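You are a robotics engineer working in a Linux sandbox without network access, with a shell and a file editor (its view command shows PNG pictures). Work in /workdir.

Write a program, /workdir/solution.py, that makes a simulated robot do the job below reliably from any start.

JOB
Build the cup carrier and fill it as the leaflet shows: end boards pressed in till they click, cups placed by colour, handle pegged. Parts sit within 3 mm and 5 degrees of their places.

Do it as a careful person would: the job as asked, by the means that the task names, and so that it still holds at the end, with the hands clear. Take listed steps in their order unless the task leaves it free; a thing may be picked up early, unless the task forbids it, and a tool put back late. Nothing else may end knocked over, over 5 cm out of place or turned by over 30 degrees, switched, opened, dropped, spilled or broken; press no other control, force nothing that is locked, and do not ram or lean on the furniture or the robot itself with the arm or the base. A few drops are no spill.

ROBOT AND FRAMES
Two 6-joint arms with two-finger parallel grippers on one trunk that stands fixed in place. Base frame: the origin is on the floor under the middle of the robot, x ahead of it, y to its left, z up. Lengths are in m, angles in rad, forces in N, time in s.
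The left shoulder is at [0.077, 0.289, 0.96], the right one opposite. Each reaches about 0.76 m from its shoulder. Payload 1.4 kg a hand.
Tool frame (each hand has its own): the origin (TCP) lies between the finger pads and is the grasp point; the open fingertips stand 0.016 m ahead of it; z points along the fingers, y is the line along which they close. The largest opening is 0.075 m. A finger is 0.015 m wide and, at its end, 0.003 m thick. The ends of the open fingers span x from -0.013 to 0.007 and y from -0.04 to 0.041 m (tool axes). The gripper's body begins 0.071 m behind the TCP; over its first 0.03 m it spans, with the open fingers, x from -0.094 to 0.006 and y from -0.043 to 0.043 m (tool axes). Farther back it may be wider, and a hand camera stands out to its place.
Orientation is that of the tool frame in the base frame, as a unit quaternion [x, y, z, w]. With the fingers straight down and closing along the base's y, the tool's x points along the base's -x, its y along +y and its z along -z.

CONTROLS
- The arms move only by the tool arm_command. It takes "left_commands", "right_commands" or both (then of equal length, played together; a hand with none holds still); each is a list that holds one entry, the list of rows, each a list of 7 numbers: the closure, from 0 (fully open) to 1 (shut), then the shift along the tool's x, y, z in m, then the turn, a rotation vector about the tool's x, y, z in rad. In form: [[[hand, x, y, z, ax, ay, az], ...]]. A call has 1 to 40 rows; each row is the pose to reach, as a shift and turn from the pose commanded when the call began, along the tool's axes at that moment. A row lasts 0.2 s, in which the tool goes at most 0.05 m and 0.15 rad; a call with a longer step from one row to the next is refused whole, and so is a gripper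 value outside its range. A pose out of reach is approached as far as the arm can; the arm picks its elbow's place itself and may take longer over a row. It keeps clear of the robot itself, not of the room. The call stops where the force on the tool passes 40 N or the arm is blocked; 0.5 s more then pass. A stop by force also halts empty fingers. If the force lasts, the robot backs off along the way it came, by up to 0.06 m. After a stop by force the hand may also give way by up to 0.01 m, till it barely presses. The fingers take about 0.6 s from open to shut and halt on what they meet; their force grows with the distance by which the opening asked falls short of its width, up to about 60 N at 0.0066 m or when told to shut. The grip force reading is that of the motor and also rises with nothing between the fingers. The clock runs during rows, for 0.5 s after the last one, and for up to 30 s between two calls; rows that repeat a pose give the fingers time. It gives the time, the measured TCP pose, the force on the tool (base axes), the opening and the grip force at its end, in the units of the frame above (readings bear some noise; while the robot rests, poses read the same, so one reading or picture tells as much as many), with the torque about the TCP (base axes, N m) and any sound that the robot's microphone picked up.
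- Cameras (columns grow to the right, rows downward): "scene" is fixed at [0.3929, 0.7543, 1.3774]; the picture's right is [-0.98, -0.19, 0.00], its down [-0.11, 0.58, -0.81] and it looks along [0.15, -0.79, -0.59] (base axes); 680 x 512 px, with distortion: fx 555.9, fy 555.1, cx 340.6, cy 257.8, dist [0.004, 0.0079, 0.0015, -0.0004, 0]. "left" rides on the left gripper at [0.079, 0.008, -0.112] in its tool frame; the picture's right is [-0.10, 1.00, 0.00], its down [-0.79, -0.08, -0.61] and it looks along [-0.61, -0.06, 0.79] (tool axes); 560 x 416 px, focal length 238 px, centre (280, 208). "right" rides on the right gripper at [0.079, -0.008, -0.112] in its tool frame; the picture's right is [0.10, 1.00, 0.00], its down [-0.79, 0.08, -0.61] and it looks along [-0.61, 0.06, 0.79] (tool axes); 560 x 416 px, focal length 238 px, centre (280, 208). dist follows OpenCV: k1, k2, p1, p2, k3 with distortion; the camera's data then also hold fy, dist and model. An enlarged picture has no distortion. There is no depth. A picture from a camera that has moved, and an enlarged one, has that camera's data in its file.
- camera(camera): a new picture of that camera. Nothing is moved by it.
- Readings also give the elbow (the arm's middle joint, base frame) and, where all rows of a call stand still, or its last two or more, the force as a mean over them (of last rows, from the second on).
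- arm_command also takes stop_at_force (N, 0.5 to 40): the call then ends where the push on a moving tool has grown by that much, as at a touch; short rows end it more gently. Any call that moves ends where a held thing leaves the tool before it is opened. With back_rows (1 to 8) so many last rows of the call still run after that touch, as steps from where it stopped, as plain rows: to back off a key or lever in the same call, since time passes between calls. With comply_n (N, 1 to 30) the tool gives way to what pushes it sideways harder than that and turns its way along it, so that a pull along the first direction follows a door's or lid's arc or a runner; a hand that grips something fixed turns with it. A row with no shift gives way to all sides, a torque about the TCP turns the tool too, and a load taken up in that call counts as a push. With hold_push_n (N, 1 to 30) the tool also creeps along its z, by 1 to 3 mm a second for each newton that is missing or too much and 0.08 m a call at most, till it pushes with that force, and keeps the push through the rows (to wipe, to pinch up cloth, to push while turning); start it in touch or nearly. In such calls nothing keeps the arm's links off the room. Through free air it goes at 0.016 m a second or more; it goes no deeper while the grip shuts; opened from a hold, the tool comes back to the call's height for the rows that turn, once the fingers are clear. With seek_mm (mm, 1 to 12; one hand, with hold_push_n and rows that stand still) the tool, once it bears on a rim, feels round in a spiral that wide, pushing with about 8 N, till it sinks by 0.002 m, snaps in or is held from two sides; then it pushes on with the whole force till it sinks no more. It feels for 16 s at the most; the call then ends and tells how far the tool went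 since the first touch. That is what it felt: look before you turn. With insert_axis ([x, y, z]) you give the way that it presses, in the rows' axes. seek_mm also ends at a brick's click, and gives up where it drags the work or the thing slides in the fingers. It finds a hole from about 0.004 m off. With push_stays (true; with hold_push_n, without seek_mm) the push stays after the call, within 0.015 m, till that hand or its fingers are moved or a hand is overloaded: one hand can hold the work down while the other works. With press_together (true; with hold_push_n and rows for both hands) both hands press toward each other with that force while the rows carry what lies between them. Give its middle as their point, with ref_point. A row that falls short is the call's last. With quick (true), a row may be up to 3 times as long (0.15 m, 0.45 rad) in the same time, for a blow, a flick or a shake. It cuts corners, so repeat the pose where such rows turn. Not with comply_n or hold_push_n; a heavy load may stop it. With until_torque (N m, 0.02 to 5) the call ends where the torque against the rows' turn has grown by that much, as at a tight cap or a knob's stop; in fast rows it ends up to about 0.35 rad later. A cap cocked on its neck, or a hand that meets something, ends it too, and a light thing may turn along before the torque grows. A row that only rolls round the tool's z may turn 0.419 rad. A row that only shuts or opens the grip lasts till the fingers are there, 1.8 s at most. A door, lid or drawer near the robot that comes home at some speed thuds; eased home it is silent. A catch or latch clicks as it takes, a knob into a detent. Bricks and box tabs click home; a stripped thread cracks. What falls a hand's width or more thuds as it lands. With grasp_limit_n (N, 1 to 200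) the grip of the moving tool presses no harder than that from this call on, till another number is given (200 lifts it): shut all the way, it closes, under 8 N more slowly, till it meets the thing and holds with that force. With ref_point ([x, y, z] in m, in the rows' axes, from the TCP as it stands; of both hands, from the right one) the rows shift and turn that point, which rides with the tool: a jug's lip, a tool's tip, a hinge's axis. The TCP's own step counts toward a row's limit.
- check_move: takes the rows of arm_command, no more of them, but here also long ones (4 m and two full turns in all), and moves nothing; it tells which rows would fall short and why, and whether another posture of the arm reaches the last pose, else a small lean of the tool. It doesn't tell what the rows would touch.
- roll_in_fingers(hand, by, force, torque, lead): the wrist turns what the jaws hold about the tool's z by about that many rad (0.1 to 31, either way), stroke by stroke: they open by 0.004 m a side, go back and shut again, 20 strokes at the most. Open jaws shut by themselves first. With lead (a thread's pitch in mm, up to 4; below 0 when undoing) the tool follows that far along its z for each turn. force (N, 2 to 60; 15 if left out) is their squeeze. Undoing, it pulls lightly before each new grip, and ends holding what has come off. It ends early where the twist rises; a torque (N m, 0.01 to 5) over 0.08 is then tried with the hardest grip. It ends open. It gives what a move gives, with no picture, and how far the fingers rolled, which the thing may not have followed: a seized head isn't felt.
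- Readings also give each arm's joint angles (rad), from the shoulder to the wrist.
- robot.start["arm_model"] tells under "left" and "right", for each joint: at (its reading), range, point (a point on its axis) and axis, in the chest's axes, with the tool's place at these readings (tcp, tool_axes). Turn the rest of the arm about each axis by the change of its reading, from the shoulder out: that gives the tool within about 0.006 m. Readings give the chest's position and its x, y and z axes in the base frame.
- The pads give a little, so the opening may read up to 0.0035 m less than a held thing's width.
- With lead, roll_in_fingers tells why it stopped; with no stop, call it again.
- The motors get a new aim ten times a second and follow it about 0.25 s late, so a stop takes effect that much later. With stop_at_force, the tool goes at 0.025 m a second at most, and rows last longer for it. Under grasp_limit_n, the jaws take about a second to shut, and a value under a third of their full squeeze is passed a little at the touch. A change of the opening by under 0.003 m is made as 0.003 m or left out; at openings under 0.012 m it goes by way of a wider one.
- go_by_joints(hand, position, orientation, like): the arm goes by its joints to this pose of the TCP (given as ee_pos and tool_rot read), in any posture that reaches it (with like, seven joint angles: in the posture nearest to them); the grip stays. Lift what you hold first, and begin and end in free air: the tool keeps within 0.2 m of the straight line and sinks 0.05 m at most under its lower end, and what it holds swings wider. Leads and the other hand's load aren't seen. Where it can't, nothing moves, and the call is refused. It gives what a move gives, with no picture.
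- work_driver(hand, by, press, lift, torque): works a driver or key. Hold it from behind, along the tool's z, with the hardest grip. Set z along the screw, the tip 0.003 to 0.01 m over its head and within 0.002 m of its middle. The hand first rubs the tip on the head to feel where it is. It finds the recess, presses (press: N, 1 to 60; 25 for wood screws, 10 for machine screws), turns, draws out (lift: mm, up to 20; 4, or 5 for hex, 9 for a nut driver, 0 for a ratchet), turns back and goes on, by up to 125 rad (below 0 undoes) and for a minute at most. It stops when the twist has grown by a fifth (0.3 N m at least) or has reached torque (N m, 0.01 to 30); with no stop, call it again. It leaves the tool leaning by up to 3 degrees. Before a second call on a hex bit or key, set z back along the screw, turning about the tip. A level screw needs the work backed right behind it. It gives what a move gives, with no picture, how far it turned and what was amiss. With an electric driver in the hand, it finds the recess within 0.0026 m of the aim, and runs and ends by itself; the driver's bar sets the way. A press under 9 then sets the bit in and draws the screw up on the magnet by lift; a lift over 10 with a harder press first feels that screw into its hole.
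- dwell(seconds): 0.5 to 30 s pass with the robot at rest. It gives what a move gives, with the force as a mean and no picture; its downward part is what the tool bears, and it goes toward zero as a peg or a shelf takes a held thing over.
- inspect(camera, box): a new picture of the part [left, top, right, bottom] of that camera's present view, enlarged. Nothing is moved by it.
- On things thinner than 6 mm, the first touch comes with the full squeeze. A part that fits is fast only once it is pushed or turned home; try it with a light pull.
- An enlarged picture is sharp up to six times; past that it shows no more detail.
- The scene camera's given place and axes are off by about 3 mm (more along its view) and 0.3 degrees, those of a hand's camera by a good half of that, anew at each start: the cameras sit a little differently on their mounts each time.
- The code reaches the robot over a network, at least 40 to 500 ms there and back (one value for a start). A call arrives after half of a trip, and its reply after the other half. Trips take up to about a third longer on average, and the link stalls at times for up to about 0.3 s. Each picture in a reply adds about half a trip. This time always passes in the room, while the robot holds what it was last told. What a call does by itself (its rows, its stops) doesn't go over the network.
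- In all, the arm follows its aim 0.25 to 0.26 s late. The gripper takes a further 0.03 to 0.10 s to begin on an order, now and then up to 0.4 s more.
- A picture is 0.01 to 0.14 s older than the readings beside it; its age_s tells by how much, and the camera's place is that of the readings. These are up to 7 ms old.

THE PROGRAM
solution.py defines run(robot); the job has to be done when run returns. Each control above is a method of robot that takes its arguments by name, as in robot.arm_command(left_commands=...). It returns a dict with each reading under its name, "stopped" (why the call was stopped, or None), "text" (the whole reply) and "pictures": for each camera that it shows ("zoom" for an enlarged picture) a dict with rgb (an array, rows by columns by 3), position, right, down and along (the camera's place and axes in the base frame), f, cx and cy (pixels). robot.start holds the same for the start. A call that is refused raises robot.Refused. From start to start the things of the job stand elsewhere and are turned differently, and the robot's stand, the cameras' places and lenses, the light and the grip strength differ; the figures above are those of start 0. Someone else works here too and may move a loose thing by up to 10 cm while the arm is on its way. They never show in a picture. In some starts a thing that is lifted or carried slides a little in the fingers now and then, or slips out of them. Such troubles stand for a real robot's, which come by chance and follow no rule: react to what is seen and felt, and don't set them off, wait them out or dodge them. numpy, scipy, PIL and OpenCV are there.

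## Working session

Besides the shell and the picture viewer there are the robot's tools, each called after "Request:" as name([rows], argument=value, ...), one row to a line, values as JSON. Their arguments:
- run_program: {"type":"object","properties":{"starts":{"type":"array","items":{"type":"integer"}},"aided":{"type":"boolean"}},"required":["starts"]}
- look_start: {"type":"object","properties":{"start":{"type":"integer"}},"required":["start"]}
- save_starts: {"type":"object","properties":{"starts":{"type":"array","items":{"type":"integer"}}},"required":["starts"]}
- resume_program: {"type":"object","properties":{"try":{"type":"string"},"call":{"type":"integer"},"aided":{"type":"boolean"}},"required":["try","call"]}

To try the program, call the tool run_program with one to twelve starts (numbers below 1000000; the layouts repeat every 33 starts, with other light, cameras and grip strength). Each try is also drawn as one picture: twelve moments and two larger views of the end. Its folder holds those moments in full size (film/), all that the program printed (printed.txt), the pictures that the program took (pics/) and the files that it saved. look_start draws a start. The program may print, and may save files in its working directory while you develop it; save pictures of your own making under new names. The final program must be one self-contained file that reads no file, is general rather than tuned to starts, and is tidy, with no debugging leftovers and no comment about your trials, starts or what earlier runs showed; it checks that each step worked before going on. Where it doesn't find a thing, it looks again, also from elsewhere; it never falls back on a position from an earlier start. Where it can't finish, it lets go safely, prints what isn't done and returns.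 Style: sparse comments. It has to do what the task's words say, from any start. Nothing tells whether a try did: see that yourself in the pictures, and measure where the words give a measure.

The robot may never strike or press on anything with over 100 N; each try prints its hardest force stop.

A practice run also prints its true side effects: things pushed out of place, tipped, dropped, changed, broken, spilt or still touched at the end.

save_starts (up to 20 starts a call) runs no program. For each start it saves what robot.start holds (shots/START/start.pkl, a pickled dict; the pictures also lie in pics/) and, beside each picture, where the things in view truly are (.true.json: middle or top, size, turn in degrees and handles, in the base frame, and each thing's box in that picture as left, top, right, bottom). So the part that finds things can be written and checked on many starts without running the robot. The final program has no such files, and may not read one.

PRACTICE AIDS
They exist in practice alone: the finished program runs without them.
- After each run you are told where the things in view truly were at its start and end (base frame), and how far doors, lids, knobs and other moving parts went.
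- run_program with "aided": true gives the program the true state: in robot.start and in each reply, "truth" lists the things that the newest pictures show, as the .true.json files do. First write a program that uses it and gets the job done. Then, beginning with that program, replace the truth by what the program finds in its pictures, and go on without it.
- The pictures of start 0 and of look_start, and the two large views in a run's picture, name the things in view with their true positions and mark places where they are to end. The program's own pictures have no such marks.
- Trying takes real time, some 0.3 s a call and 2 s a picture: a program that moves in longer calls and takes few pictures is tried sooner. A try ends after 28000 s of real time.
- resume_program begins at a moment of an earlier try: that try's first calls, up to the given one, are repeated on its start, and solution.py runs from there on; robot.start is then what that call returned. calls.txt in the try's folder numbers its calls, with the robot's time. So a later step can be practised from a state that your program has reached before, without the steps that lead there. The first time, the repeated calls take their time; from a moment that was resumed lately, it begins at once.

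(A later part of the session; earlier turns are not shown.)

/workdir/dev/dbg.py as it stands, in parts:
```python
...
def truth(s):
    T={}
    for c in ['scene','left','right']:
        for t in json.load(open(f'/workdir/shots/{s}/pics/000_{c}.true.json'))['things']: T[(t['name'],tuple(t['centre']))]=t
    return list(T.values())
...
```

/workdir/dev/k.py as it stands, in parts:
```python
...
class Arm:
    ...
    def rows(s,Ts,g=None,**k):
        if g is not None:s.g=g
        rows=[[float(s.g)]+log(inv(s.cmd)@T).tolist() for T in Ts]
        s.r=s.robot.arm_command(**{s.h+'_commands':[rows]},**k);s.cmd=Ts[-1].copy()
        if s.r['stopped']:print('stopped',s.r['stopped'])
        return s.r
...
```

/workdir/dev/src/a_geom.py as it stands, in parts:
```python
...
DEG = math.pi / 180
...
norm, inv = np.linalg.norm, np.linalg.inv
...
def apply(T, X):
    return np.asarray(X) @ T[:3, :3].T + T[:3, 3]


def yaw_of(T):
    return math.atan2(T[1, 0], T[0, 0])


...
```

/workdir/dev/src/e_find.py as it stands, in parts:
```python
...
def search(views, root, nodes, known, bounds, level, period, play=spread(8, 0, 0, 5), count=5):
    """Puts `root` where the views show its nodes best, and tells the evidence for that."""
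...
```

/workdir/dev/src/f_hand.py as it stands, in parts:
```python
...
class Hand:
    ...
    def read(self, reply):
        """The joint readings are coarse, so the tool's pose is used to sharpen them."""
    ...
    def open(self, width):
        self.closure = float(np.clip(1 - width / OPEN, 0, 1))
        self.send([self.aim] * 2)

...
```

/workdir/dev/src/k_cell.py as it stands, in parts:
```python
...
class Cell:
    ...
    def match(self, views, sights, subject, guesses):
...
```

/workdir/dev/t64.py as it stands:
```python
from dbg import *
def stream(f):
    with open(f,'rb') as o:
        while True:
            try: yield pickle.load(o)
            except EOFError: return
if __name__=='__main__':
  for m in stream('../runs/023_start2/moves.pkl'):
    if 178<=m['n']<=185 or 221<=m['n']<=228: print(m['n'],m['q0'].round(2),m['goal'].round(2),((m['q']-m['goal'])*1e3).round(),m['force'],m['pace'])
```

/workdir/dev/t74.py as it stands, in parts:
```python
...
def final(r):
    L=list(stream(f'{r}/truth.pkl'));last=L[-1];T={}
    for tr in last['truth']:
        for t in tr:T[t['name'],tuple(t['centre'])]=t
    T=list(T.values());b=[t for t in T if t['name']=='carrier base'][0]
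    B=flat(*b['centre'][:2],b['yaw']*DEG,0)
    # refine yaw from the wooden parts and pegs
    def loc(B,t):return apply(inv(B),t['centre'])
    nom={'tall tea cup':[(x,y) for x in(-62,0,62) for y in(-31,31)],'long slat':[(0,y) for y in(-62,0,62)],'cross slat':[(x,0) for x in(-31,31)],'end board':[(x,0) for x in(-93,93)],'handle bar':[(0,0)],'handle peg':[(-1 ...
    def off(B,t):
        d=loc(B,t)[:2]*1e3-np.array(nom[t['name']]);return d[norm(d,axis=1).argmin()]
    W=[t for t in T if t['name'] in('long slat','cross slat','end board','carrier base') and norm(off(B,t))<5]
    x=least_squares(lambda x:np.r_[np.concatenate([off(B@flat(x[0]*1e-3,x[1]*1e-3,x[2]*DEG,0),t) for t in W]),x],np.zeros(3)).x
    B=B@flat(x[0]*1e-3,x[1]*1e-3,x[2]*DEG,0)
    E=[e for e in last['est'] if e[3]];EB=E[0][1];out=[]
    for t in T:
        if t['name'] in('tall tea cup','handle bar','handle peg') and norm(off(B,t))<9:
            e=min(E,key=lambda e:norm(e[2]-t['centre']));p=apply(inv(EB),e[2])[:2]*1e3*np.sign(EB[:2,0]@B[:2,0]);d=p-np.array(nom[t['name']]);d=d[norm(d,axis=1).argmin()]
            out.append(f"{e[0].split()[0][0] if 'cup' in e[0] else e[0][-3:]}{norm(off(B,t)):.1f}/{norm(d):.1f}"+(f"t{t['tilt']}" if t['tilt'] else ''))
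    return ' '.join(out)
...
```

```bash
cd /workdir/dev; cat > t75.py <<'EOF'
from t64 import *
def trace(r):
    L=list(stream(f'{r}/truth.pkl'));log=open(f'{r}/log.txt').read().splitlines()
    marks=[(int(l.split()[0]),' '.join(l.split()[2:6])) for l in log if re.match(r'\d+ \d+s (PLAN|drag .*array|rake|review|UPSET)',l)]
    nom=np.array([(x,y) for x in(-62,0,62) for y in(-31,31)]);rows=[]
    for e in L:
        E=[x for x in e['est'] if x[3]];B=E[0][1];cur=np.full((6,2),np.nan)
        for x in E:
            if 'cup' in x[0]:
                p=apply(inv(B),x[2])[:2]*1e3;k=norm(p-nom,axis=1).argmin();cur[k]=p-nom[k]
        rows.append((e['n'],cur,B))
    print(r)
    for (a,name),(b,_) in zip(marks,marks[1:]+[(9999,'')]):
        R=[x for x in rows if a<x[0]<=b]
        if R and not np.isnan(R[-1][1]).all() and not name.startswith('review') or b==9999:
            R=R or rows;c=np.median([x[1] for x in R[-1:]],0);print(f'{a:5d} {name[:26]:26s}',' '.join('    .     ' if np.isnan(v[0]) else f'{v[0]:4.1f},{v[1]:4.1f} ' for v in c),(R[-1][2][:2,3]*1e3).round(),round(yaw_of(R[-1][2])/DEG,1))
for s in sys.argv[2:]: trace(f'../runs/{sys.argv[1]}_start{s}')
EOF
python t75.py 027 16 1 3 12
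```

```text
../runs/027_start16
  320 PLAN blue cup right            .       0.4,-1.2      .          .          .          .      [404.   1.] 97.1
  356 PLAN green cup right           .       0.3, 0.0      .          .          .       1.2,-1.3  [403.   2.] 97.4
  395 PLAN green cup right        0.1, 0.1   0.0,-0.2      .          .          .       1.3,-0.7  [405.   1.] 97.2
  430 PLAN white cup right        0.7, 0.9   0.7,-0.2      .      -0.1,-0.1      .       0.5,-1.1  [404.   2.] 97.2
  470 PLAN blue cup right        -0.1,-1.0   0.1, 0.3      .       0.6,-1.3   0.6,-1.1   1.5,-1.3  [406.  -1.] 96.9
  508 PLAN white cup right        0.5,-0.7   0.8,-0.8   1.3, 1.4   0.4,-0.5   1.0,-1.0   1.1,-0.8  [405.   0.] 97.0
  542 rake 18.8 (array([ 669.6,   0.5,-0.7   0.8,-0.8   1.3, 1.4   0.4,-0.5   1.0,-1.0   1.1,-0.8  [405.   0.] 97.0
  551 rake 14.4 (array([ 623.1,   0.5,-0.7   0.8,-0.8   1.3, 1.4   0.4,-0.5   1.0,-1.0   1.1,-0.8  [405.   0.] 97.0
  559 PLAN handle bar right       0.6,-0.4   0.5,-1.0   1.5, 1.6   0.3, 0.2   0.7,-0.8   1.2,-0.3  [406.   1.] 97.1
  600 PLAN peg right True         0.6,-0.6   0.1,-0.7   1.1, 0.8  -0.1,-0.2   0.7,-0.8   1.2,-0.3  [406.  -0.] 97.2
  657 PLAN peg right False        0.6,-0.6   0.1,-0.7   1.1, 0.8  -0.1,-0.2   0.7,-0.8   1.2,-0.3  [406.  -0.] 97.2
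  677 PLAN peg right True         0.1,-0.1  -2.4, 0.5   1.1, 1.4   4.1,-2.1   2.3,-1.7   1.1,-0.8  [406.   2.] 96.7
  845 review [('long slat', 0.9) -0.6,-0.5  -2.7, 0.6   1.0, 1.5   4.0,-2.1   3.2,-2.4   0.9,-0.7  [406.   3.] 96.7
../runs/027_start1
  400 PLAN blue cup right            .          .          .          .      -0.2,-0.1      .      [438.  19.] -108.5
  440 PLAN green cup right           .          .          .          .      -0.2,-0.1      .      [438.  19.] -108.5
  445 PLAN green cup right       -0.6,-0.3      .          .          .      -1.0, 0.6      .      [440.  23.] -108.6
  486 PLAN green cup right       -0.8, 0.9      .          .          .      -0.0,-0.4  -0.4, 0.1  [438.  21.] -108.2
  521 PLAN white cup right       -0.4, 0.9      .      -1.4, 0.7      .      -0.2,-0.0  -1.1,-0.2  [439.  21.] -108.7
  571 PLAN blue cup right        -1.3,-0.1   0.6,-0.8  -2.0, 1.3      .       0.0, 0.0   0.0, 0.0  [439.  16.] -108.9
  610 PLAN white cup right       -1.1,-0.2  -0.1,-0.7  -2.0, 0.6   0.6,-0.6  -0.6,-0.5  -1.4,-0.4  [440.  19.] -109.0
  657 rake 15.5 (array([ 632.6,  -0.8,-0.2   0.2,-0.7  -1.6, 0.5   0.9,-0.6  -0.3,-0.6  -1.1,-0.5  [440.  19.] -109.0
  665 PLAN handle bar right      -1.2,-0.1   0.7, 0.1  -2.5, 0.9   0.6, 0.0  -1.0, 0.1  -1.6,-0.1  [439.  18.] -108.5
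  707 PLAN peg right True        -1.2,-0.1   0.7, 0.1  -0.3,-0.0   0.0,-0.0   2.2,-1.7  -0.8,-0.1  [438.  21.] -108.1
  758 PLAN peg right False       -1.2,-0.1   0.7, 0.1  -0.3,-0.0   0.0,-0.0   2.2,-1.7  -0.8,-0.1  [438.  21.] -108.1
  777 PLAN peg right True        -1.1,-0.1   0.6,-0.2  -3.3, 0.4   0.7,-0.2   1.1,-0.4  -1.0, 0.3  [436.  23.] -107.6
 1064 review [('long slat', 0.6) -0.8, 0.3   0.9,-0.3  -3.0, 0.7   0.6, 0.0   1.0, 0.0  -1.4, 0.3  [436.  21.] -107.6
../runs/027_start3
  492 PLAN green cup right           .          .          .          .          .      -3.4, 1.2  [419.  -2.] -94.1
  601 PLAN green cup right       -0.9, 1.0      .          .          .          .      -2.4, 1.5  [417.  -1.] -94.5
  646 PLAN blue cup right        -0.9, 0.7      .          .          .      -0.9,-0.5  -3.5, 0.6  [419.  -1.] -94.4
  692 PLAN white cup right       -0.6, 1.2      .      -0.9,-0.5      .      -1.8,-1.3  -4.3,-0.1  [420.   0.] -94.4
  754 PLAN blue cup right        -2.2, 0.6  -0.1, 0.9  -1.8,-0.1      .       0.0,-0.0  -0.0,-0.0  [421.  -4.] -94.5
  798 PLAN white cup right       -0.9, 0.3   0.9, 0.9  -1.0,-0.6  -0.5,-0.8  -1.9,-1.4  -4.1,-0.3  [419.  -1.] -94.0
  863 rake 22.0 (array([ 713.1,  -1.1, 0.5   0.7, 1.3  -1.0,-0.3  -0.7,-0.2  -1.3,-0.8  -1.1,-0.7  [419.  -2.] -94.3
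  873 rake 16.3 (array([ 669.    -1.1, 0.5   0.7, 1.3  -1.0,-0.3  -0.7,-0.2  -1.3,-0.8  -1.1,-0.7  [419.  -2.] -94.3
  881 PLAN handle bar right      -1.6, 0.6   0.7, 2.4  -1.7, 0.1  -0.8, 0.4  -1.8,-0.6  -1.4,-0.8  [418.  -3.] -94.2
  931 PLAN peg right True        -1.6, 0.6   0.7, 2.4  -0.7, 0.6   0.0, 0.8  -1.1,-0.2  -0.6,-0.3  [418.  -0.] -94.0
  975 PLAN peg right False       -1.6, 0.6   0.7, 2.4  -0.7, 0.6   0.0, 0.8  -0.0, 0.0   0.0, 0.0  [418.  -0.] -94.0
  994 PLAN peg left True         -1.6, 0.6   0.8, 1.9  -1.2,-0.4  -0.3, 0.1  -1.3,-0.7  -0.7,-1.0  [420.   2.] -94.4
 1094 review [('long slat', 0.8) -1.6, 0.6   0.8, 1.9  -1.2,-0.4  -0.3, 0.1  -1.3,-0.7  -0.7,-1.0  [420.   2.] -94.4
../runs/027_start12
  306 PLAN blue cup right            .       0.6,-1.1      .          .          .          .      [418.   6.] 97.4
  343 PLAN green cup right           .       0.0, 0.0      .          .          .      -0.1,-0.2  [418.   6.] 97.5
  380 PLAN green cup right        0.7, 0.6   0.5,-0.7      .          .          .       0.3, 0.2  [420.   4.] 97.3
  427 PLAN white cup right        2.5, 0.7  -6.0, 4.7      .       0.6,-0.5      .      -0.1,-0.3  [419.   6.] 97.6
  534 PLAN blue cup right         0.1,-0.0   0.6, 1.4      .       0.2,-1.4   0.7, 0.9   0.6,-0.2  [419.   6.] 97.4
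  595 PLAN white cup right        1.3, 0.5   1.4,-0.7   0.4,-1.8   0.4,-0.6   0.8, 1.7   0.2, 0.0  [419.   5.] 97.3
  632 PLAN handle bar left        1.4, 0.2   1.3,-0.6   0.1,-2.3  -0.2,-1.0   1.5, 5.1  -0.0,-0.1  [418.   7.] 97.3
  677 PLAN peg right True         1.4,-0.0   1.3,-0.7  -0.0,-0.0  -0.0,-0.0   1.5, 5.1  -0.0,-0.1  [419.   5.] 97.8
  736 PLAN peg right True         1.2, 0.6   1.2,-0.6   0.1,-1.5   0.2,-0.5   1.4,-1.2  -0.0, 0.1  [419.   6.] 97.2
  790 review [('long slat', 0.8)  1.2, 0.6   1.2,-0.6   0.1,-1.5   0.2,-0.5   1.4,-1.2  -0.0, 0.1  [419.   6.] 97.2
```

```bash
cd /workdir; awk '$1>=677 && $1<=830' runs/027_start16/log.txt | cut -c1-170 | sed 's/  */ /g' | awk '!/ look /' | head -130
```

```text
677 1289s checkpoint
677 1289s PLAN peg right True 7.2 [-10. 0. 24.7 0. 122. 0. ] 0.020599146756782094 0.005774007273641317 [ 0.7113 0.4826 1.8848 -0.1532 0.96 -0.4246]
678 1292s travel right [0, 2, 1]
686 1311s at [ 1.5 0.1 -1.2 -0. -0.1 -0. ]
687 1313s shut 0.0125 [ 1.4 -1. -0.3 0.2 0.1 0.1]
688 1316s travel left [0, 1, 0]
689 1321s travel right [0, 2, 2]
691 1331s watch 1.6 1377 [ 0.1906 -0.0778 -0.1419]
691 1331s travel left [0, 1, 0]
694 1335s seen [-2.4 0. 38.9 -0.6 0.9 -0.2] [ 0.2 -0.8 0.3] [-0.4 0.2 1.4 0.1 0.4 -0.1]
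697 1338s seen [-0.1 0.2 28.9 -0.3 0. 0. ] [-0.1 -0.4 0.4] [-0.2 0.2 1.1 0.1 0.3 -0.2]
698 1341s in [ 2. 1.1 21.7 -0.4 -0.2 0.2] [ 0.3 -0.7 1.6]
699 1344s shaken [ 1.1 -0.1 19.8 -0.4 -0.6 0.2] [-0.9 -1.4 2. ]
701 1344s seen [ 0.6 -0.4 21.3 -0.5 -0.3 0.1] [-0.9 -1.4 2. ] [-0.1 0.2 0.7 0.1 0.4 -0.1]
703 1348s step [ 3.6 1.2 21.3 -0.5 -0.9 0.4] [-0.7 -0.9 3.5] 4
704 1349s step [ 3.3 0.6 21. -0.6 -0.9 0.3] [-1.3 -1. 5.2] 6
705 1350s step [ 2.3 -0.3 20.3 -0.6 -0.8 0.1] [-0.5 -0.6 6.9] 8
706 1351s step [ 2.5 -0.7 14.5 -0.5 -0.8 0.2] [-1. -2.3 9.7] 10
708 1351s seen [ 1.1 1.9 16.6 -4. 1.9 0.2] [-1. -2.3 9.7] [-0.7 0.1 0.1 0. 4.4 -0.1]
709 1355s step [ 4.3 1.7 14.8 -0.7 -1.6 1.1] [-1.2 -1.1 8.6] 10
710 1356s step [ 4.4 1.4 15.2 -0.9 -2. 1.1] [-0.9 -0.1 9.8] 10
711 1357s step [ 5.6 2.6 12.4 -0.5 -1.9 1.5] [-0.6 -1.1 10.1] 12
712 1358s step [ 6.4 1.6 12.1 -0.8 -2.4 1.4] [-0.5 -0.1 11.3] 12
714 1358s reconsidered [-2. 0.4 -3.4 0.1 8.2 -0.2] [-3.4 0.3 -0.9 0.1 16.8 -0.3] [0.65, 0.67, 0.35, 0.59, 0.35, 0.67, 0.35, 0.42, 0.35, 0.68, 0.4, 0.36, 0.36, 0.67,
714 1358s seen [ 3.1 -0.7 14.1 3.5 9.9 1.8] [-0.5 -0.1 11.3] [-3.4 0.3 -0.7 0. 16.3 -0.2]
715 1365s step [ 3.3 2. 10.8 -1.5 -2. 1.4] [-0.1 2.1 10. ] 14
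716 1366s step [ 3.6 2.5 10.4 -2. -2.6 1.3] [-1. -1. 11.1] 14
717 1368s step [ 3.3 2.3 10.3 -2. -2.5 1.3] [-1.2 -0.3 10.8] 16
718 1369s step [ 3.4 2.4 9.6 -1.8 -2.5 1.2] [ 0.6 1.3 12.4] 18
720 1369s seen [ 1.3 1.8 12. -4. 4.7 1.2] [ 0.6 1.3 12.4] [-6.3 0.2 1. -0.2 24.6 0.2]
721 1373s step [-0.5 3. 7.1 -2.7 -1. 0.9] [ 0.4 0.5 21.5] 20
722 1375s reply right stops so far: 1 | stopped in row 3 (right hand): the arm was blocked (hand on something outside); the commanded pose is now the measured one
723 1377s reply right stops so far: 1
724 1380s reply right stops so far: 1
724 1380s step [ 0.2 -0.6 14. -0.7 -0.2 -0.1] [-0.2 1.4 2.5] 4
725 1381s reply right stops so far: 1
725 1381s step [ 0.6 -0.3 14.9 -1. -1. 0.2] [-0.2 1.6 5.9] 4
726 1382s reply right stops so far: 1
726 1382s step [ 0.4 -0.3 13.9 -0.8 -0.8 0.1] [2.1 2. 5.3] 6
727 1383s reply right stops so far: 1
727 1383s step [ 0.8 -0.2 13.6 -0.9 -0.9 0.2] [-0.1 -0.2 10.9] 8
729 1383s seen [ 0.8 1.5 10.7 -3.9 1.7 -0.3] [-0.1 -0.2 10.9] [-7.6 0.2 1.8 -0.1 27.2 0.2]
730 1387s reply right stops so far: 1
730 1387s step [-0.4 0.8 11.5 -1.4 -0.3 0.6] [-0.2 -1.1 17.9] 10
731 1388s reply right stops so far: 1
731 1388s step [-0.4 1.7 10.2 -1.3 -0.2 0.7] [ 1.4 1.6 16.7] 12
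732 1390s reply right stops so far: 2 | stopped in row 2 (right hand): the arm was blocked (hand on something outside); the commanded pose is now the measured one
733 1391s reply right stops so far: 2
734 1393s reply right stops so far: 2
734 1393s step [ 0.2 1.3 14.2 -1. -0.2 0.7] [ 0.6 -1.3 4.6] 4
735 1394s reply right stops so far: 2
735 1394s step [ 0.4 1.5 13.8 -1.1 -0.2 0.8] [ 0.1 -2.5 10.3] 4
736 1395s reply right stops so far: 2
736 1395s step [ 0.1 1. 13.4 -1.1 -0.3 0.7] [-1.3 -2.1 12.6] 6
737 1396s reply right stops so far: 2
737 1396s step [ 0.3 1.6 12.6 -1. -0.3 0.8] [-0.6 -2.8 16.2] 8
739 1396s seen [ 0.3 -1.8 10.3 2.5 0.8 0.8] [-0.6 -2.8 16.2] [-6.6 -1. 1.2 0.1 26.6 -0. ]
740 1400s reply right stops so far: 3 | stopped in row 8 (right hand): the arm was blocked (hand on something outside); the commanded pose is now the measured one
741 1402s reply right stops so far: 3
742 1403s reply right stops so far: 3
742 1403s step [-0.6 -2.3 13.1 -0.2 -0.1 -0.2] [ 0.8 -1. 7.9] 4
743 1404s reply right stops so far: 3
743 1404s step [-0.7 -2. 13.8 -0.3 -0.2 -0.2] [-2.5 -4.6 11.9] 4
744 1406s reply right stops so far: 3
744 1406s step [-1. -2. 12.9 -0.2 -0.1 -0.2] [ 0.6 -0.8 9.2] 6
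745 1407s reply right stops so far: 3
745 1407s step [-0.7 -2. 12.6 -0.4 -0.2 -0.2] [-2.1 -5. 16.2] 8
747 1407s seen [-0.5 -0.7 12.2 -3.3 -1.2 -0.2] [-2.1 -5. 16.2] [-6.2 -1.5 1.3 0. 26.7 0.2]
748 1410s reply right stops so far: 3
748 1410s step [ 0. 1. 9.9 -2.3 -0.7 0.2] [ 0. -3.1 9.9] 10
749 1411s reply right stops so far: 3
749 1411s step [ 0.9 0.8 10.8 -2.2 -0.9 0.2] [-1. -5.7 16.9] 10
750 1412s reply right stops so far: 3
750 1412s step [ 0.7 1.2 9.6 -2. -0.8 0.2] [ 2.2 -2.4 14.5] 12
751 1413s reply right stops so far: 3
751 1413s step [ 0.7 1.2 9.6 -2. -1. 0.3] [-1.3 -5.5 22.2] 14
753 1413s seen [-0.3 -1.4 11.8 0.3 -0.5 0.2] [-1.3 -5.5 22.2] [-6.1 -1.3 1.2 0.1 26.7 0.1]
754 1417s reply right stops so far: 4 | stopped in row 6 (right hand): the arm was blocked (hand on something outside); the commanded pose is now the measured one
755 1418s reply right stops so far: 4
756 1419s reply right stops so far: 4
757 1422s reply right stops so far: 4
759 1422s seen [ 0.1 -0.5 15.1 0.8 0.6 -0. ] [ 0.2 0.6 -0.9] [0. 0. 0. 0. 0. 0.]
759 1422s SITS peg 0.015156827015729925
760 1429s reply right stops so far: 4
761 1431s reply right stops so far: 4
761 1431s at [ 0.7 1. 1.4 -0.2 0.3 0.2]
762 1433s reply right stops so far: 4
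762 1433s shut 0.0127 [ 0.7 0.7 1.4 -0.1 0.3 0. ]
764 1433s seen [-0.6 2.7 15.8 -4.3 -1.4 -0.1] [0.6 1. 2.5] [-1.8 -0.2 -1.7 0.1 -0.8 -0.2]
765 1436s reply right stops so far: 4
766 1439s reply right stops so far: 4
766 1439s step [ 1.8 1.3 13.6 -0.3 -0.3 0.4] [-1.4 -1.8 5.5] 4
767 1440s reply right stops so far: 4
767 1440s step [ 3.7 2.1 13.6 -0.4 -0.8 0.4] [-1.2 -2.2 5.4] 4
768 1441s reply right stops so far: 4
768 1441s step [ 2.9 1.3 13.5 -0.5 -0.7 0.4] [-0.2 -1.7 5.9] 6
769 1442s reply right stops so far: 4
769 1442s step [ 3.8 2.3 12.5 -0.5 -0.9 0.6] [-0.8 -1.7 7.2] 8
771 1442s seen [ 0.7 -1.2 14.9 2.9 2.2 0.5] [-0.8 -1.7 7.2] [-2.3 0.2 -2.1 0.1 1.6 -0.2]
772 1446s reply right stops so far: 4
772 1446s step [ 1.1 -1.3 12.7 -0.4 -1.3 0.2] [ 0.4 -1.2 10. ] 10
773 1447s reply right stops so far: 4
773 1447s step [ 2.3 -1.5 13.4 -0.8 -2. 0.5] [-1. -1.1 10.8] 10
774 1448s reply right stops so far: 4
774 1448s step [ 2.1 -1. 12.7 -0.7 -1.8 0.5] [0.5 0.4 8.9] 12
775 1450s reply right stops so far: 4
775 1450s step [ 2.6 -0.7 6.7 -0.6 -1.7 0.6] [-2.2 -1.7 12.4] 14
777 1450s seen [ 0.9 1.1 8.4 -3.6 2.3 0.8] [-2.2 -1.7 12.4] [-3.7 0.1 -1.7 -0.2 6.9 0.2]
778 1454s reply right stops so far: 4
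778 1454s step [ 2.5 1.8 -0.4 -1.1 -1.4 0.8] [0.3 0.1 9.9] 14
779 1455s reply right stops so far: 4
780 1458s reply right stops so far: 4
782 1458s reconsidered [-2.5 -0.3 -3.6 0. 3.6 0. ] [-3.8 0. -3. 0.1 11.4 -0.1] [0.6, 0.67, 0.34, 0.0, 0.37, 0.71, 0.32, 0.44, 0.3, 0.69, 0.37, 0.32, 0.31, 0.54, 0
782 1458s seen [ 0.6 0.1 -0.1 -0.8 3.8 0.4] [ 0. 0.1 -0.5] [-4. 0. -2.7 0.1 11.4 -0.2]
783 1460s reply right stops so far: 4
784 1461s reply right stops so far: 4
785 1464s reply right stops so far: 4
787 1464s seen [ 0.8 -0.1 0.7 1. 2.8 -0. ] [-0.6 -0.3 -0.6] [0. 0. 0. 0. 0. 0.]
787 1464s SITS peg 0.002708855500390965
788 1467s reply right stops so far: 4
789 1468s reply right stops so far: 4
790 1470s reply right stops so far: 4
790 1470s at [-0.7 1.2 0.1 0.1 0.3 0.1]
791 1472s reply right stops so far: 4
791 1472s shut 0.0125 [-0.2 0.6 0.3 0.1 0.3 -0.2]
793 1472s seen [-0. -1.2 -1. -2.1 2.6 -0.5] [ 0.1 -1. 0.9] [-0.3 -2.4 -0. 0.1 2.8 0.2]
794 1475s reply right stops so far: 4
795 1477s reply right stops so far: 4
796 1479s reply right stops so far: 4
798 1479s seen [ 0. -1.7 -1.7 0.9 3.4 -0.3] [ 0. -0.8 -0.6] [-0. -2.1 1. 0.4 3.5 -0.2]
```

```bash
cd /workdir/dev; cat > t76.py <<'EOF'
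from t64 import *
def trace(r,a,b):
    prev=None
    for e in stream(f'{r}/truth.pkl'):
        if not a<=e['n']<=b: continue
        T={(t['name'],tuple(t['centre'])):t for tr in e['truth'] for t in tr}.values()
        S=[t for t in T if t['name'] in('tall tea cup','carrier base','handle bar') and t['centre'][2]<.9]
        if prev is None: prev=[dict(t) for t in S];continue
        out=''
        for t in S:
            c=[p for p in prev if p['name']==t['name']];p=min(c,key=lambda p:norm(np.subtract(p['centre'],t['centre'])),default=None)
            if p is None or norm(np.subtract(p['centre'],t['centre']))>.02: prev.append(dict(t));continue
            d=np.subtract(t['centre'],p['centre'])*1e3
            if abs(d).max()>.5 or t['tilt']!=p['tilt']: out+=f" {t['name'][-3:]}{prev.index(p)}{d.round().astype(int).tolist()}".replace(', ',',')+(f"t{t['tilt']}" if t['tilt'] else '')
            p.update(t)
        if out: print(e['n'],out)
trace(f'../runs/{sys.argv[1]}',int(sys.argv[2]),int(sys.argv[3]))
EOF
python t76.py 027_start16 540 830; echo; python t76.py 027_start1 650 1010; cd ..; for s in 0 1 2 3 8 9 10 12 15 16; do echo -n "$s: "; grep -c "the arm was blocked" runs/027_start$s/log.txt | tr '\n' ' '; grep -E "PLAN peg|SITS peg" runs/027_start$s/log.txt | awk '{ if ($3=="PLAN") printf("\n    %s %s %s %s %s %s %s %s %s %s %s %s", $1,$5,$6,$7,$8,$9,$10,$11,$12,$13,$14,$15); else printf(" |%s %.1f", $1,$5*1000)}'; echo; done
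```

```text
577  bar10[-5,13,-7]t1
583  bar10[0,18,6]t1
592  bar11[-1,16,0]t2
600  bar12[0,0,-1]
623  bar12[0,0,1]
630  cup3[0,-1,0]
642  ase0[0,-1,0]
646  bar12[0,-1,0]
652  bar12[1,0,0]
657  bar12[0,0,-1]
701  bar12[-1,1,1] ase0[0,1,0]
708  cup3[0,1,0]
714  bar12[0,1,0]
720  ase0[1,0,0] cup3[1,0,0] bar12[0,0,0]t1
729  cup1[0,1,0] cup2[1,0,0] cup5[-1,-2,0] cup6[1,0,0] bar12[1,-2,-1]t1
739  cup2[0,1,0] cup3[0,1,0] cup5[0,-1,0] bar12[0,-1,1]
753  cup3[0,1,0] cup5[0,1,0] cup6[0,1,0] bar12[0,1,0]t1
759  ase0[0,1,0] cup3[1,3,0] bar12[0,0,-1]
771  cup4[0,1,0] bar12[0,2,1]
777  bar12[0,1,0] cup2[0,1,0]
782  bar12[0,-1,0]t1
787  bar12[0,0,-1]
793  bar12[0,1,1]t1
804  bar12[0,0,0]t2
809  bar12[0,-1,0]t1
815  cup2[0,-1,0]
820  bar12[0,0,-1]

683  bar9[3,12,7]t1
688  bar9[4,12,5]
692  bar10[0,1,0]
697  bar10[5,14,1]
707  bar11[0,0,-1]
729  bar11[0,1,1] bar11[0,0,-1]
736  cup6[1,0,0] bar11[0,0,1] cup4[0,1,0]
742  cup2[0,1,0] bar11[0,1,0]
753  bar11[0,-1,0]t1
758  bar11[1,1,-1]
801  bar11[0,1,0]
808  bar11[0,0,1] cup1[0,1,0]
820  cup5[1,0,0]
829  cup3[1,2,0] cup6[-1,-1,0] bar11[-1,-2,-1]
835  bar11[0,0,1]t3
842  bar11[1,2,0]t1
848  cup4[1,0,0] bar11[0,1,0]t1
854  cup2[1,0,0] bar11[0,1,0]t2
860  ase0[1,1,1] cup1[1,1,1] cup2[0,1,0] cup3[0,1,1] cup4[0,1,1] cup5[0,1,0] cup6[1,1,1] bar11[2,2,1]t2 cup3[1,0,0] cup5[1,0,0] bar11[0,0,-1]t2
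864  ase0[0,1,-1] cup1[0,0,-1] cup2[1,1,0] cup3[0,0,-1] cup4[1,1,-1] cup5[0,1,0] cup6[0,1,-1]
870  cup1[0,1,0] cup3[0,1,0]
877  ase0[1,0,0] bar11[0,0,0]
887  bar11[-2,-5,0]t2
892  bar11[0,0,-1]
902  bar11[0,0,1]
908  ase0[-1,0,0] cup2[-1,0,0] cup4[-1,0,0] bar11[-1,-2,0]t2 cup5[-1,0,0]
913  cup3[-1,0,0] bar11[1,2,0]
919  ase0[-1,0,0] cup2[-1,0,0] cup3[0,-1,0] cup5[-1,0,0] cup6[0,-1,0] bar11[-2,-1,0]
924  cup6[-1,0,0] bar11[1,1,0] cup1[0,-1,0] cup2[0,-1,0]
930  ase0[-1,-1,1] cup1[-1,0,0] cup2[-1,0,1] cup3[-1,-1,1] cup4[-1,-1,1] cup5[-1,0,1] cup6[0,-1,0] bar11[-1,-2,1]t1
935  ase0[0,0,-1] cup3[-1,1,-1] cup4[0,0,-1] cup6[0,1,0] bar11[1,3,-1]t1
941  ase0[-1,0,3]t2 cup1[-1,-1,2]t2 cup2[-2,-2,4]t2 cup3[-1,-2,3]t2 cup4[-2,-1,3]t2 cup5[-2,-1,4]t2 cup6[-1,-2,1]t2 bar11[-2,-4,3]t2
946  ase0[0,0,-3] cup1[0,1,-2] cup2[0,1,-5] cup3[0,1,-3] cup4[1,1,-3] cup5[0,1,-5] cup6[0,1,-1] bar11[-1,0,-4]
952  bar11[0,0,0]t1
958  cup1[1,0,0] bar11[1,1,1]
964  bar11[0,2,0]t1
970  bar11[0,1,0]
976  cup5[1,0,0] bar11[0,0,0]t1
982  cup4[0,1,0] bar11[1,0,0]t1
994  cup2[0,1,0] bar11[0,1,0]t1
999  bar11[0,0,-1]
0: 0 
    740 right True 6.0 [-10. 0. 24.7 0. 122. 0. ] 0.020599146439213678 |780 1.5
    780 right False 10.8 [-11.5 0. 0.5 69.3 69.3 69.3] 0.01224562306887633 0.022299999999999764
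    800 left True 6.7 [ 9.5 0. 25.5 -0. -122. -0. ] |861 1.5
1: 4 
    707 right True 6.9 [-11.4 0. 20.9 0. 102. 0. ] 0.021462732872059576 |758 1.3
    758 right False 10.0 [-11.5 0. 0.5 -69.3 69.3 -69.3] 0.01398640090805231 0.022300000000000098
    777 right True 6.4 [-10. 0. 24.7 0. 122. 0. ] 0.020599146861125517 |829 9.4 |892 3.3 |946 3.0 |999 3.5 |1037 2.7 |1060 1.8
2: 0 
    651 right True 8.3 [ 9.5 0. 25.5 -0. -122. -0. ] |717 0.9
    717 right False 10.6 [-11.5 0. 0.5 -69.3 69.3 -69.3] 0.021046909221988375 0.01677282014433985
    737 right True 6.5 [-10. 0. 24.7 0. 122. 0. ] 0.02059914672418972 |824 2.4 |846 1.4 |873 2.6 |892 0.3
3: 0 
    931 right True 4.4 [ -4.4 0. 29.6 0. 160. 0. ] |975 0.8
    975 right False 9.1 [ 11.5 0. 19.5 -0. -90. -0. ]
    994 left True 6.2 [ 9.5 0. 25.5 -0. -122. -0. ] |1040 2.6 |1054 2.2 |1068 2.6 |1087 1.8
8: 0 
    768 right True 3.6 [ -0.5 0. 30.5 0. 180. 0. ] |820 0.4
    820 right False 9.5 [-11.5 0. 0.5 69.3 69.3 69.3] 0.022299999368259327 0.02230000000000021
    837 right True 6.3 [-10. 0. 24.7 0. 122. 0. ] 0.02059914681021302 |899 1.6
9: 0 
    703 right True 9.6 [ 10.8 0. 23. -0. -108. -0. ] |754 1.0
    754 right True 8.9 [-11.5 0. 18.5 0. 90. 0. ] 0.022299999096274115 |819 12.7 |866 9.4 |908 9.3 |955 7.7 |991 0.4
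10: 0 
    702 right True 7.6 [-11.4 0. 20.9 0. 102. 0. ] 0.021462731731105467 |753 1.1
    753 right True 9.2 [-11.5 0. 18.5 0. 90. 0. ] 0.015180839286236356 |814 1.1
12: 0 
    677 right True 4.3 [ 3.5 0. 30. -0. -160. -0. ] |736 1.9
    736 right True 7.8 [-10. 0. 24.7 0. 122. 0. ] 0.016976335985497876 |784 1.5
15: 0 
    691 right True 8.4 [-10. 0. 24.7 0. 122. 0. ] 0.02059914666258178 |741 1.2
    741 right False 13.0 [ 9.5 0. 25.5 -0. -122. -0. ]
    759 left True 6.4 [ 9.5 0. 25.5 -0. -122. -0. ] |825 1.1
16: 4 
    600 right True 4.4 [ -0.5 0. 30.5 0. 180. 0. ] |657 1.1
    657 right False 10.7 [ 11.5 0. 19.5 -0. -90. -0. ]
    677 right True 7.2 [-10. 0. 24.7 0. 122. 0. ] 0.020599146756782094 |759 15.2 |787 2.7 |820 1.1
```

```bash
cd /workdir; python - <<'EOF'
import re
for s in (0,1,2,3,8,9,10,12,15,16):
    out=''
    for l in open(f'runs/027_start{s}/log.txt'):
        if 'PLAN peg' in l and 'True' in l: out+=f'\n{s:2d} lean{180-abs(float(re.findall(r"-?[0-9.]+",l[l.index("["):])[4])):.0f}: ';n=0
        elif out and (m:=re.search(r' (step|in|shaken) \[(.*?)\] \[(.*?)\] ?(\d*)',l)):
            v=list(map(float,m[2].split()));n+=1
            if n<19: out+=f'{m[4] or m[1][0]}:{v[2]:.0f}({(v[0]**2+v[1]**2)**.5:.0f}) '
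        elif out and 'SITS peg' in l and n<19: out+='| '
    print(out,end='')
EOF
```

```text
 0 lean58: i:21(1) s:18(0) 4:18(1) 6:17(2) 8:14(1) 8:13(1) 10:8(1) 10:3(1) 10:0(1) | 
 0 lean58: i:22(0) s:21(1) 4:20(1) 4:19(0) 6:18(1) 8:17(1) 10:16(0) 10:14(0) 10:14(1) 12:13(1) 14:12(1) 14:9(1) 14:6(1) 14:3(1) 14:1(1) 16:0(2) | 
 1 lean78: i:22(2) s:20(1) 4:21(0) 6:21(1) 8:20(1) 10:17(0) 10:18(0) 12:17(2) 14:16(2) 16:13(1) 16:14(1) 18:14(1) 20:9(1) 20:5(2) 20:1(0) | 
 1 lean58: i:22(1) s:20(1) 4:21(1) 6:20(3) 8:20(4) 10:20(3) 12:15(3) 12:12(7) 12:12(7) 14:11(6) 16:10(4) 16:9(4) 16:8(4) 18:8(4) | 4:9(3) 4:9(4) 6:9(4) 8:8(5) 
 2 lean58: i:22(2) s:21(1) 4:22(2) 6:22(1) 8:18(0) 8:18(2) 10:18(1) 12:18(1) 14:17(3) 16:16(3) 18:15(1) 18:14(2) 18:14(2) 20:14(2) 22:9(1) 22:5(1) 22:0(1) | 
 2 lean58: i:21(1) s:19(1) 4:19(1) 4:19(1) 6:18(1) 8:18(2) 10:16(1) 10:14(3) 10:13(3) 12:13(3) 14:-1(1) | | | | 
 3 lean20: i:22(0) s:19(1) 4:18(1) 6:18(1) 8:17(1) 8:12(1) 8:6(1) 8:2(1) 8:0(1) | 
 3 lean58: i:21(1) s:18(0) 4:18(1) 6:14(1) 6:10(1) 6:7(1) 6:6(1) 6:3(1) 6:2(1) 8:0(2) | | | | 
 8 lean0: i:21(1) s:17(1) 4:15(0) 4:11(1) 4:8(0) 4:5(0) 4:4(1) 6:0(2) | 
 8 lean58: i:24(5) s:23(4) i:23(1) s:19(0) 4:18(1) 6:14(2) 6:13(1) 6:11(2) 6:8(0) 6:6(1) 6:4(1) 6:3(1) 8:0(1) | 
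 9 lean72: i:22(1) s:18(3) 4:18(1) 6:18(1) 8:18(1) 10:16(1) 10:13(2) 10:12(2) 12:10(3) 12:9(2) 14:8(2) 16:2(2) 16:-0(2) | 
 9 lean90: i:21(2) s:20(1) 4:19(1) 4:19(0) 6:18(1) 8:17(1) 10:18(1) 12:12(1) 4:13(0) 6:13(1) 8:12(1) 10:13(1) 4:13(2) 6:12(3) 8:12(3) 10:12(2) 4:13(1) 6:13(1) 
10 lean78: i:22(2) s:18(0) 4:18(1) 6:16(1) 6:14(1) 6:14(1) 8:13(1) 8:10(1) 8:6(1) 8:4(1) 8:-1(2) | 
10 lean90: i:23(2) s:20(1) 4:20(1) 6:20(1) 8:17(1) 8:16(1) 10:17(1) 12:16(1) 12:15(1) 14:14(1) 16:7(2) 16:4(2) 16:4(2) 18:0(1) | 
12 lean20: i:22(2) s:18(1) 4:18(1) 4:18(1) 6:16(1) 6:14(1) 6:12(1) 6:10(2) 6:9(2) 6:7(2) 6:4(1) 6:0(1) | 
12 lean58: i:22(1) s:20(1) 4:19(2) 4:18(2) 6:18(2) 8:17(1) 10:6(1) 10:-0(0) | 
15 lean58: i:21(2) s:19(1) 4:19(1) 4:19(1) 6:19(1) 8:17(1) 8:17(3) 10:12(3) 10:7(3) 10:6(4) 12:6(1) 12:5(3) 14:4(3) 16:1(3) 16:-0(1) | 
15 lean58: i:22(1) s:20(0) 4:22(1) 6:21(0) 8:17(1) 8:17(2) 10:18(0) 12:18(1) 14:18(1) 16:16(1) 16:14(0) 16:14(2) 18:11(1) 18:10(1) 18:9(1) 18:8(2) 20:5(2) 20:2(2) 
16 lean0: i:21(1) s:19(0) 4:18(0) 4:19(1) 6:18(1) 8:17(1) 8:16(1) 8:14(1) 8:13(1) 8:13(1) 10:12(0) 10:11(0) 12:7(0) 12:-0(0) | 
16 lean58: i:22(2) s:20(1) 4:21(4) 6:21(3) 8:20(2) 10:14(3) 10:15(5) 10:15(5) 12:12(6) 12:12(7) 14:11(4) 14:10(4) 16:10(4) 18:10(4) 20:7(3) 4:14(1) 4:15(1) 6:14(0) 
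```

```bash
cd /workdir; wc -l dev/src/*; ls runs | tail -20
```

```text
   104 dev/src/a_geom.py
   155 dev/src/b_shapes.py
   290 dev/src/c_vision.py
    56 dev/src/d_kin.py
   219 dev/src/e_find.py
   198 dev/src/f_hand.py
    76 dev/src/g_survey.py
    72 dev/src/h_stock.py
    71 dev/src/i_space.py
   197 dev/src/j_grasps.py
   225 dev/src/k_cell.py
   356 dev/src/l_handling.py
   409 dev/src/m_job.py
  2428 total
023_start7
023_start8
023_start9
024_start1
024_start14
024_start5
025_start2
026_start2
027_start0
027_start1
027_start10
027_start12
027_start15
027_start16
027_start2
027_start21
027_start3
027_start4
027_start8
027_start9
```

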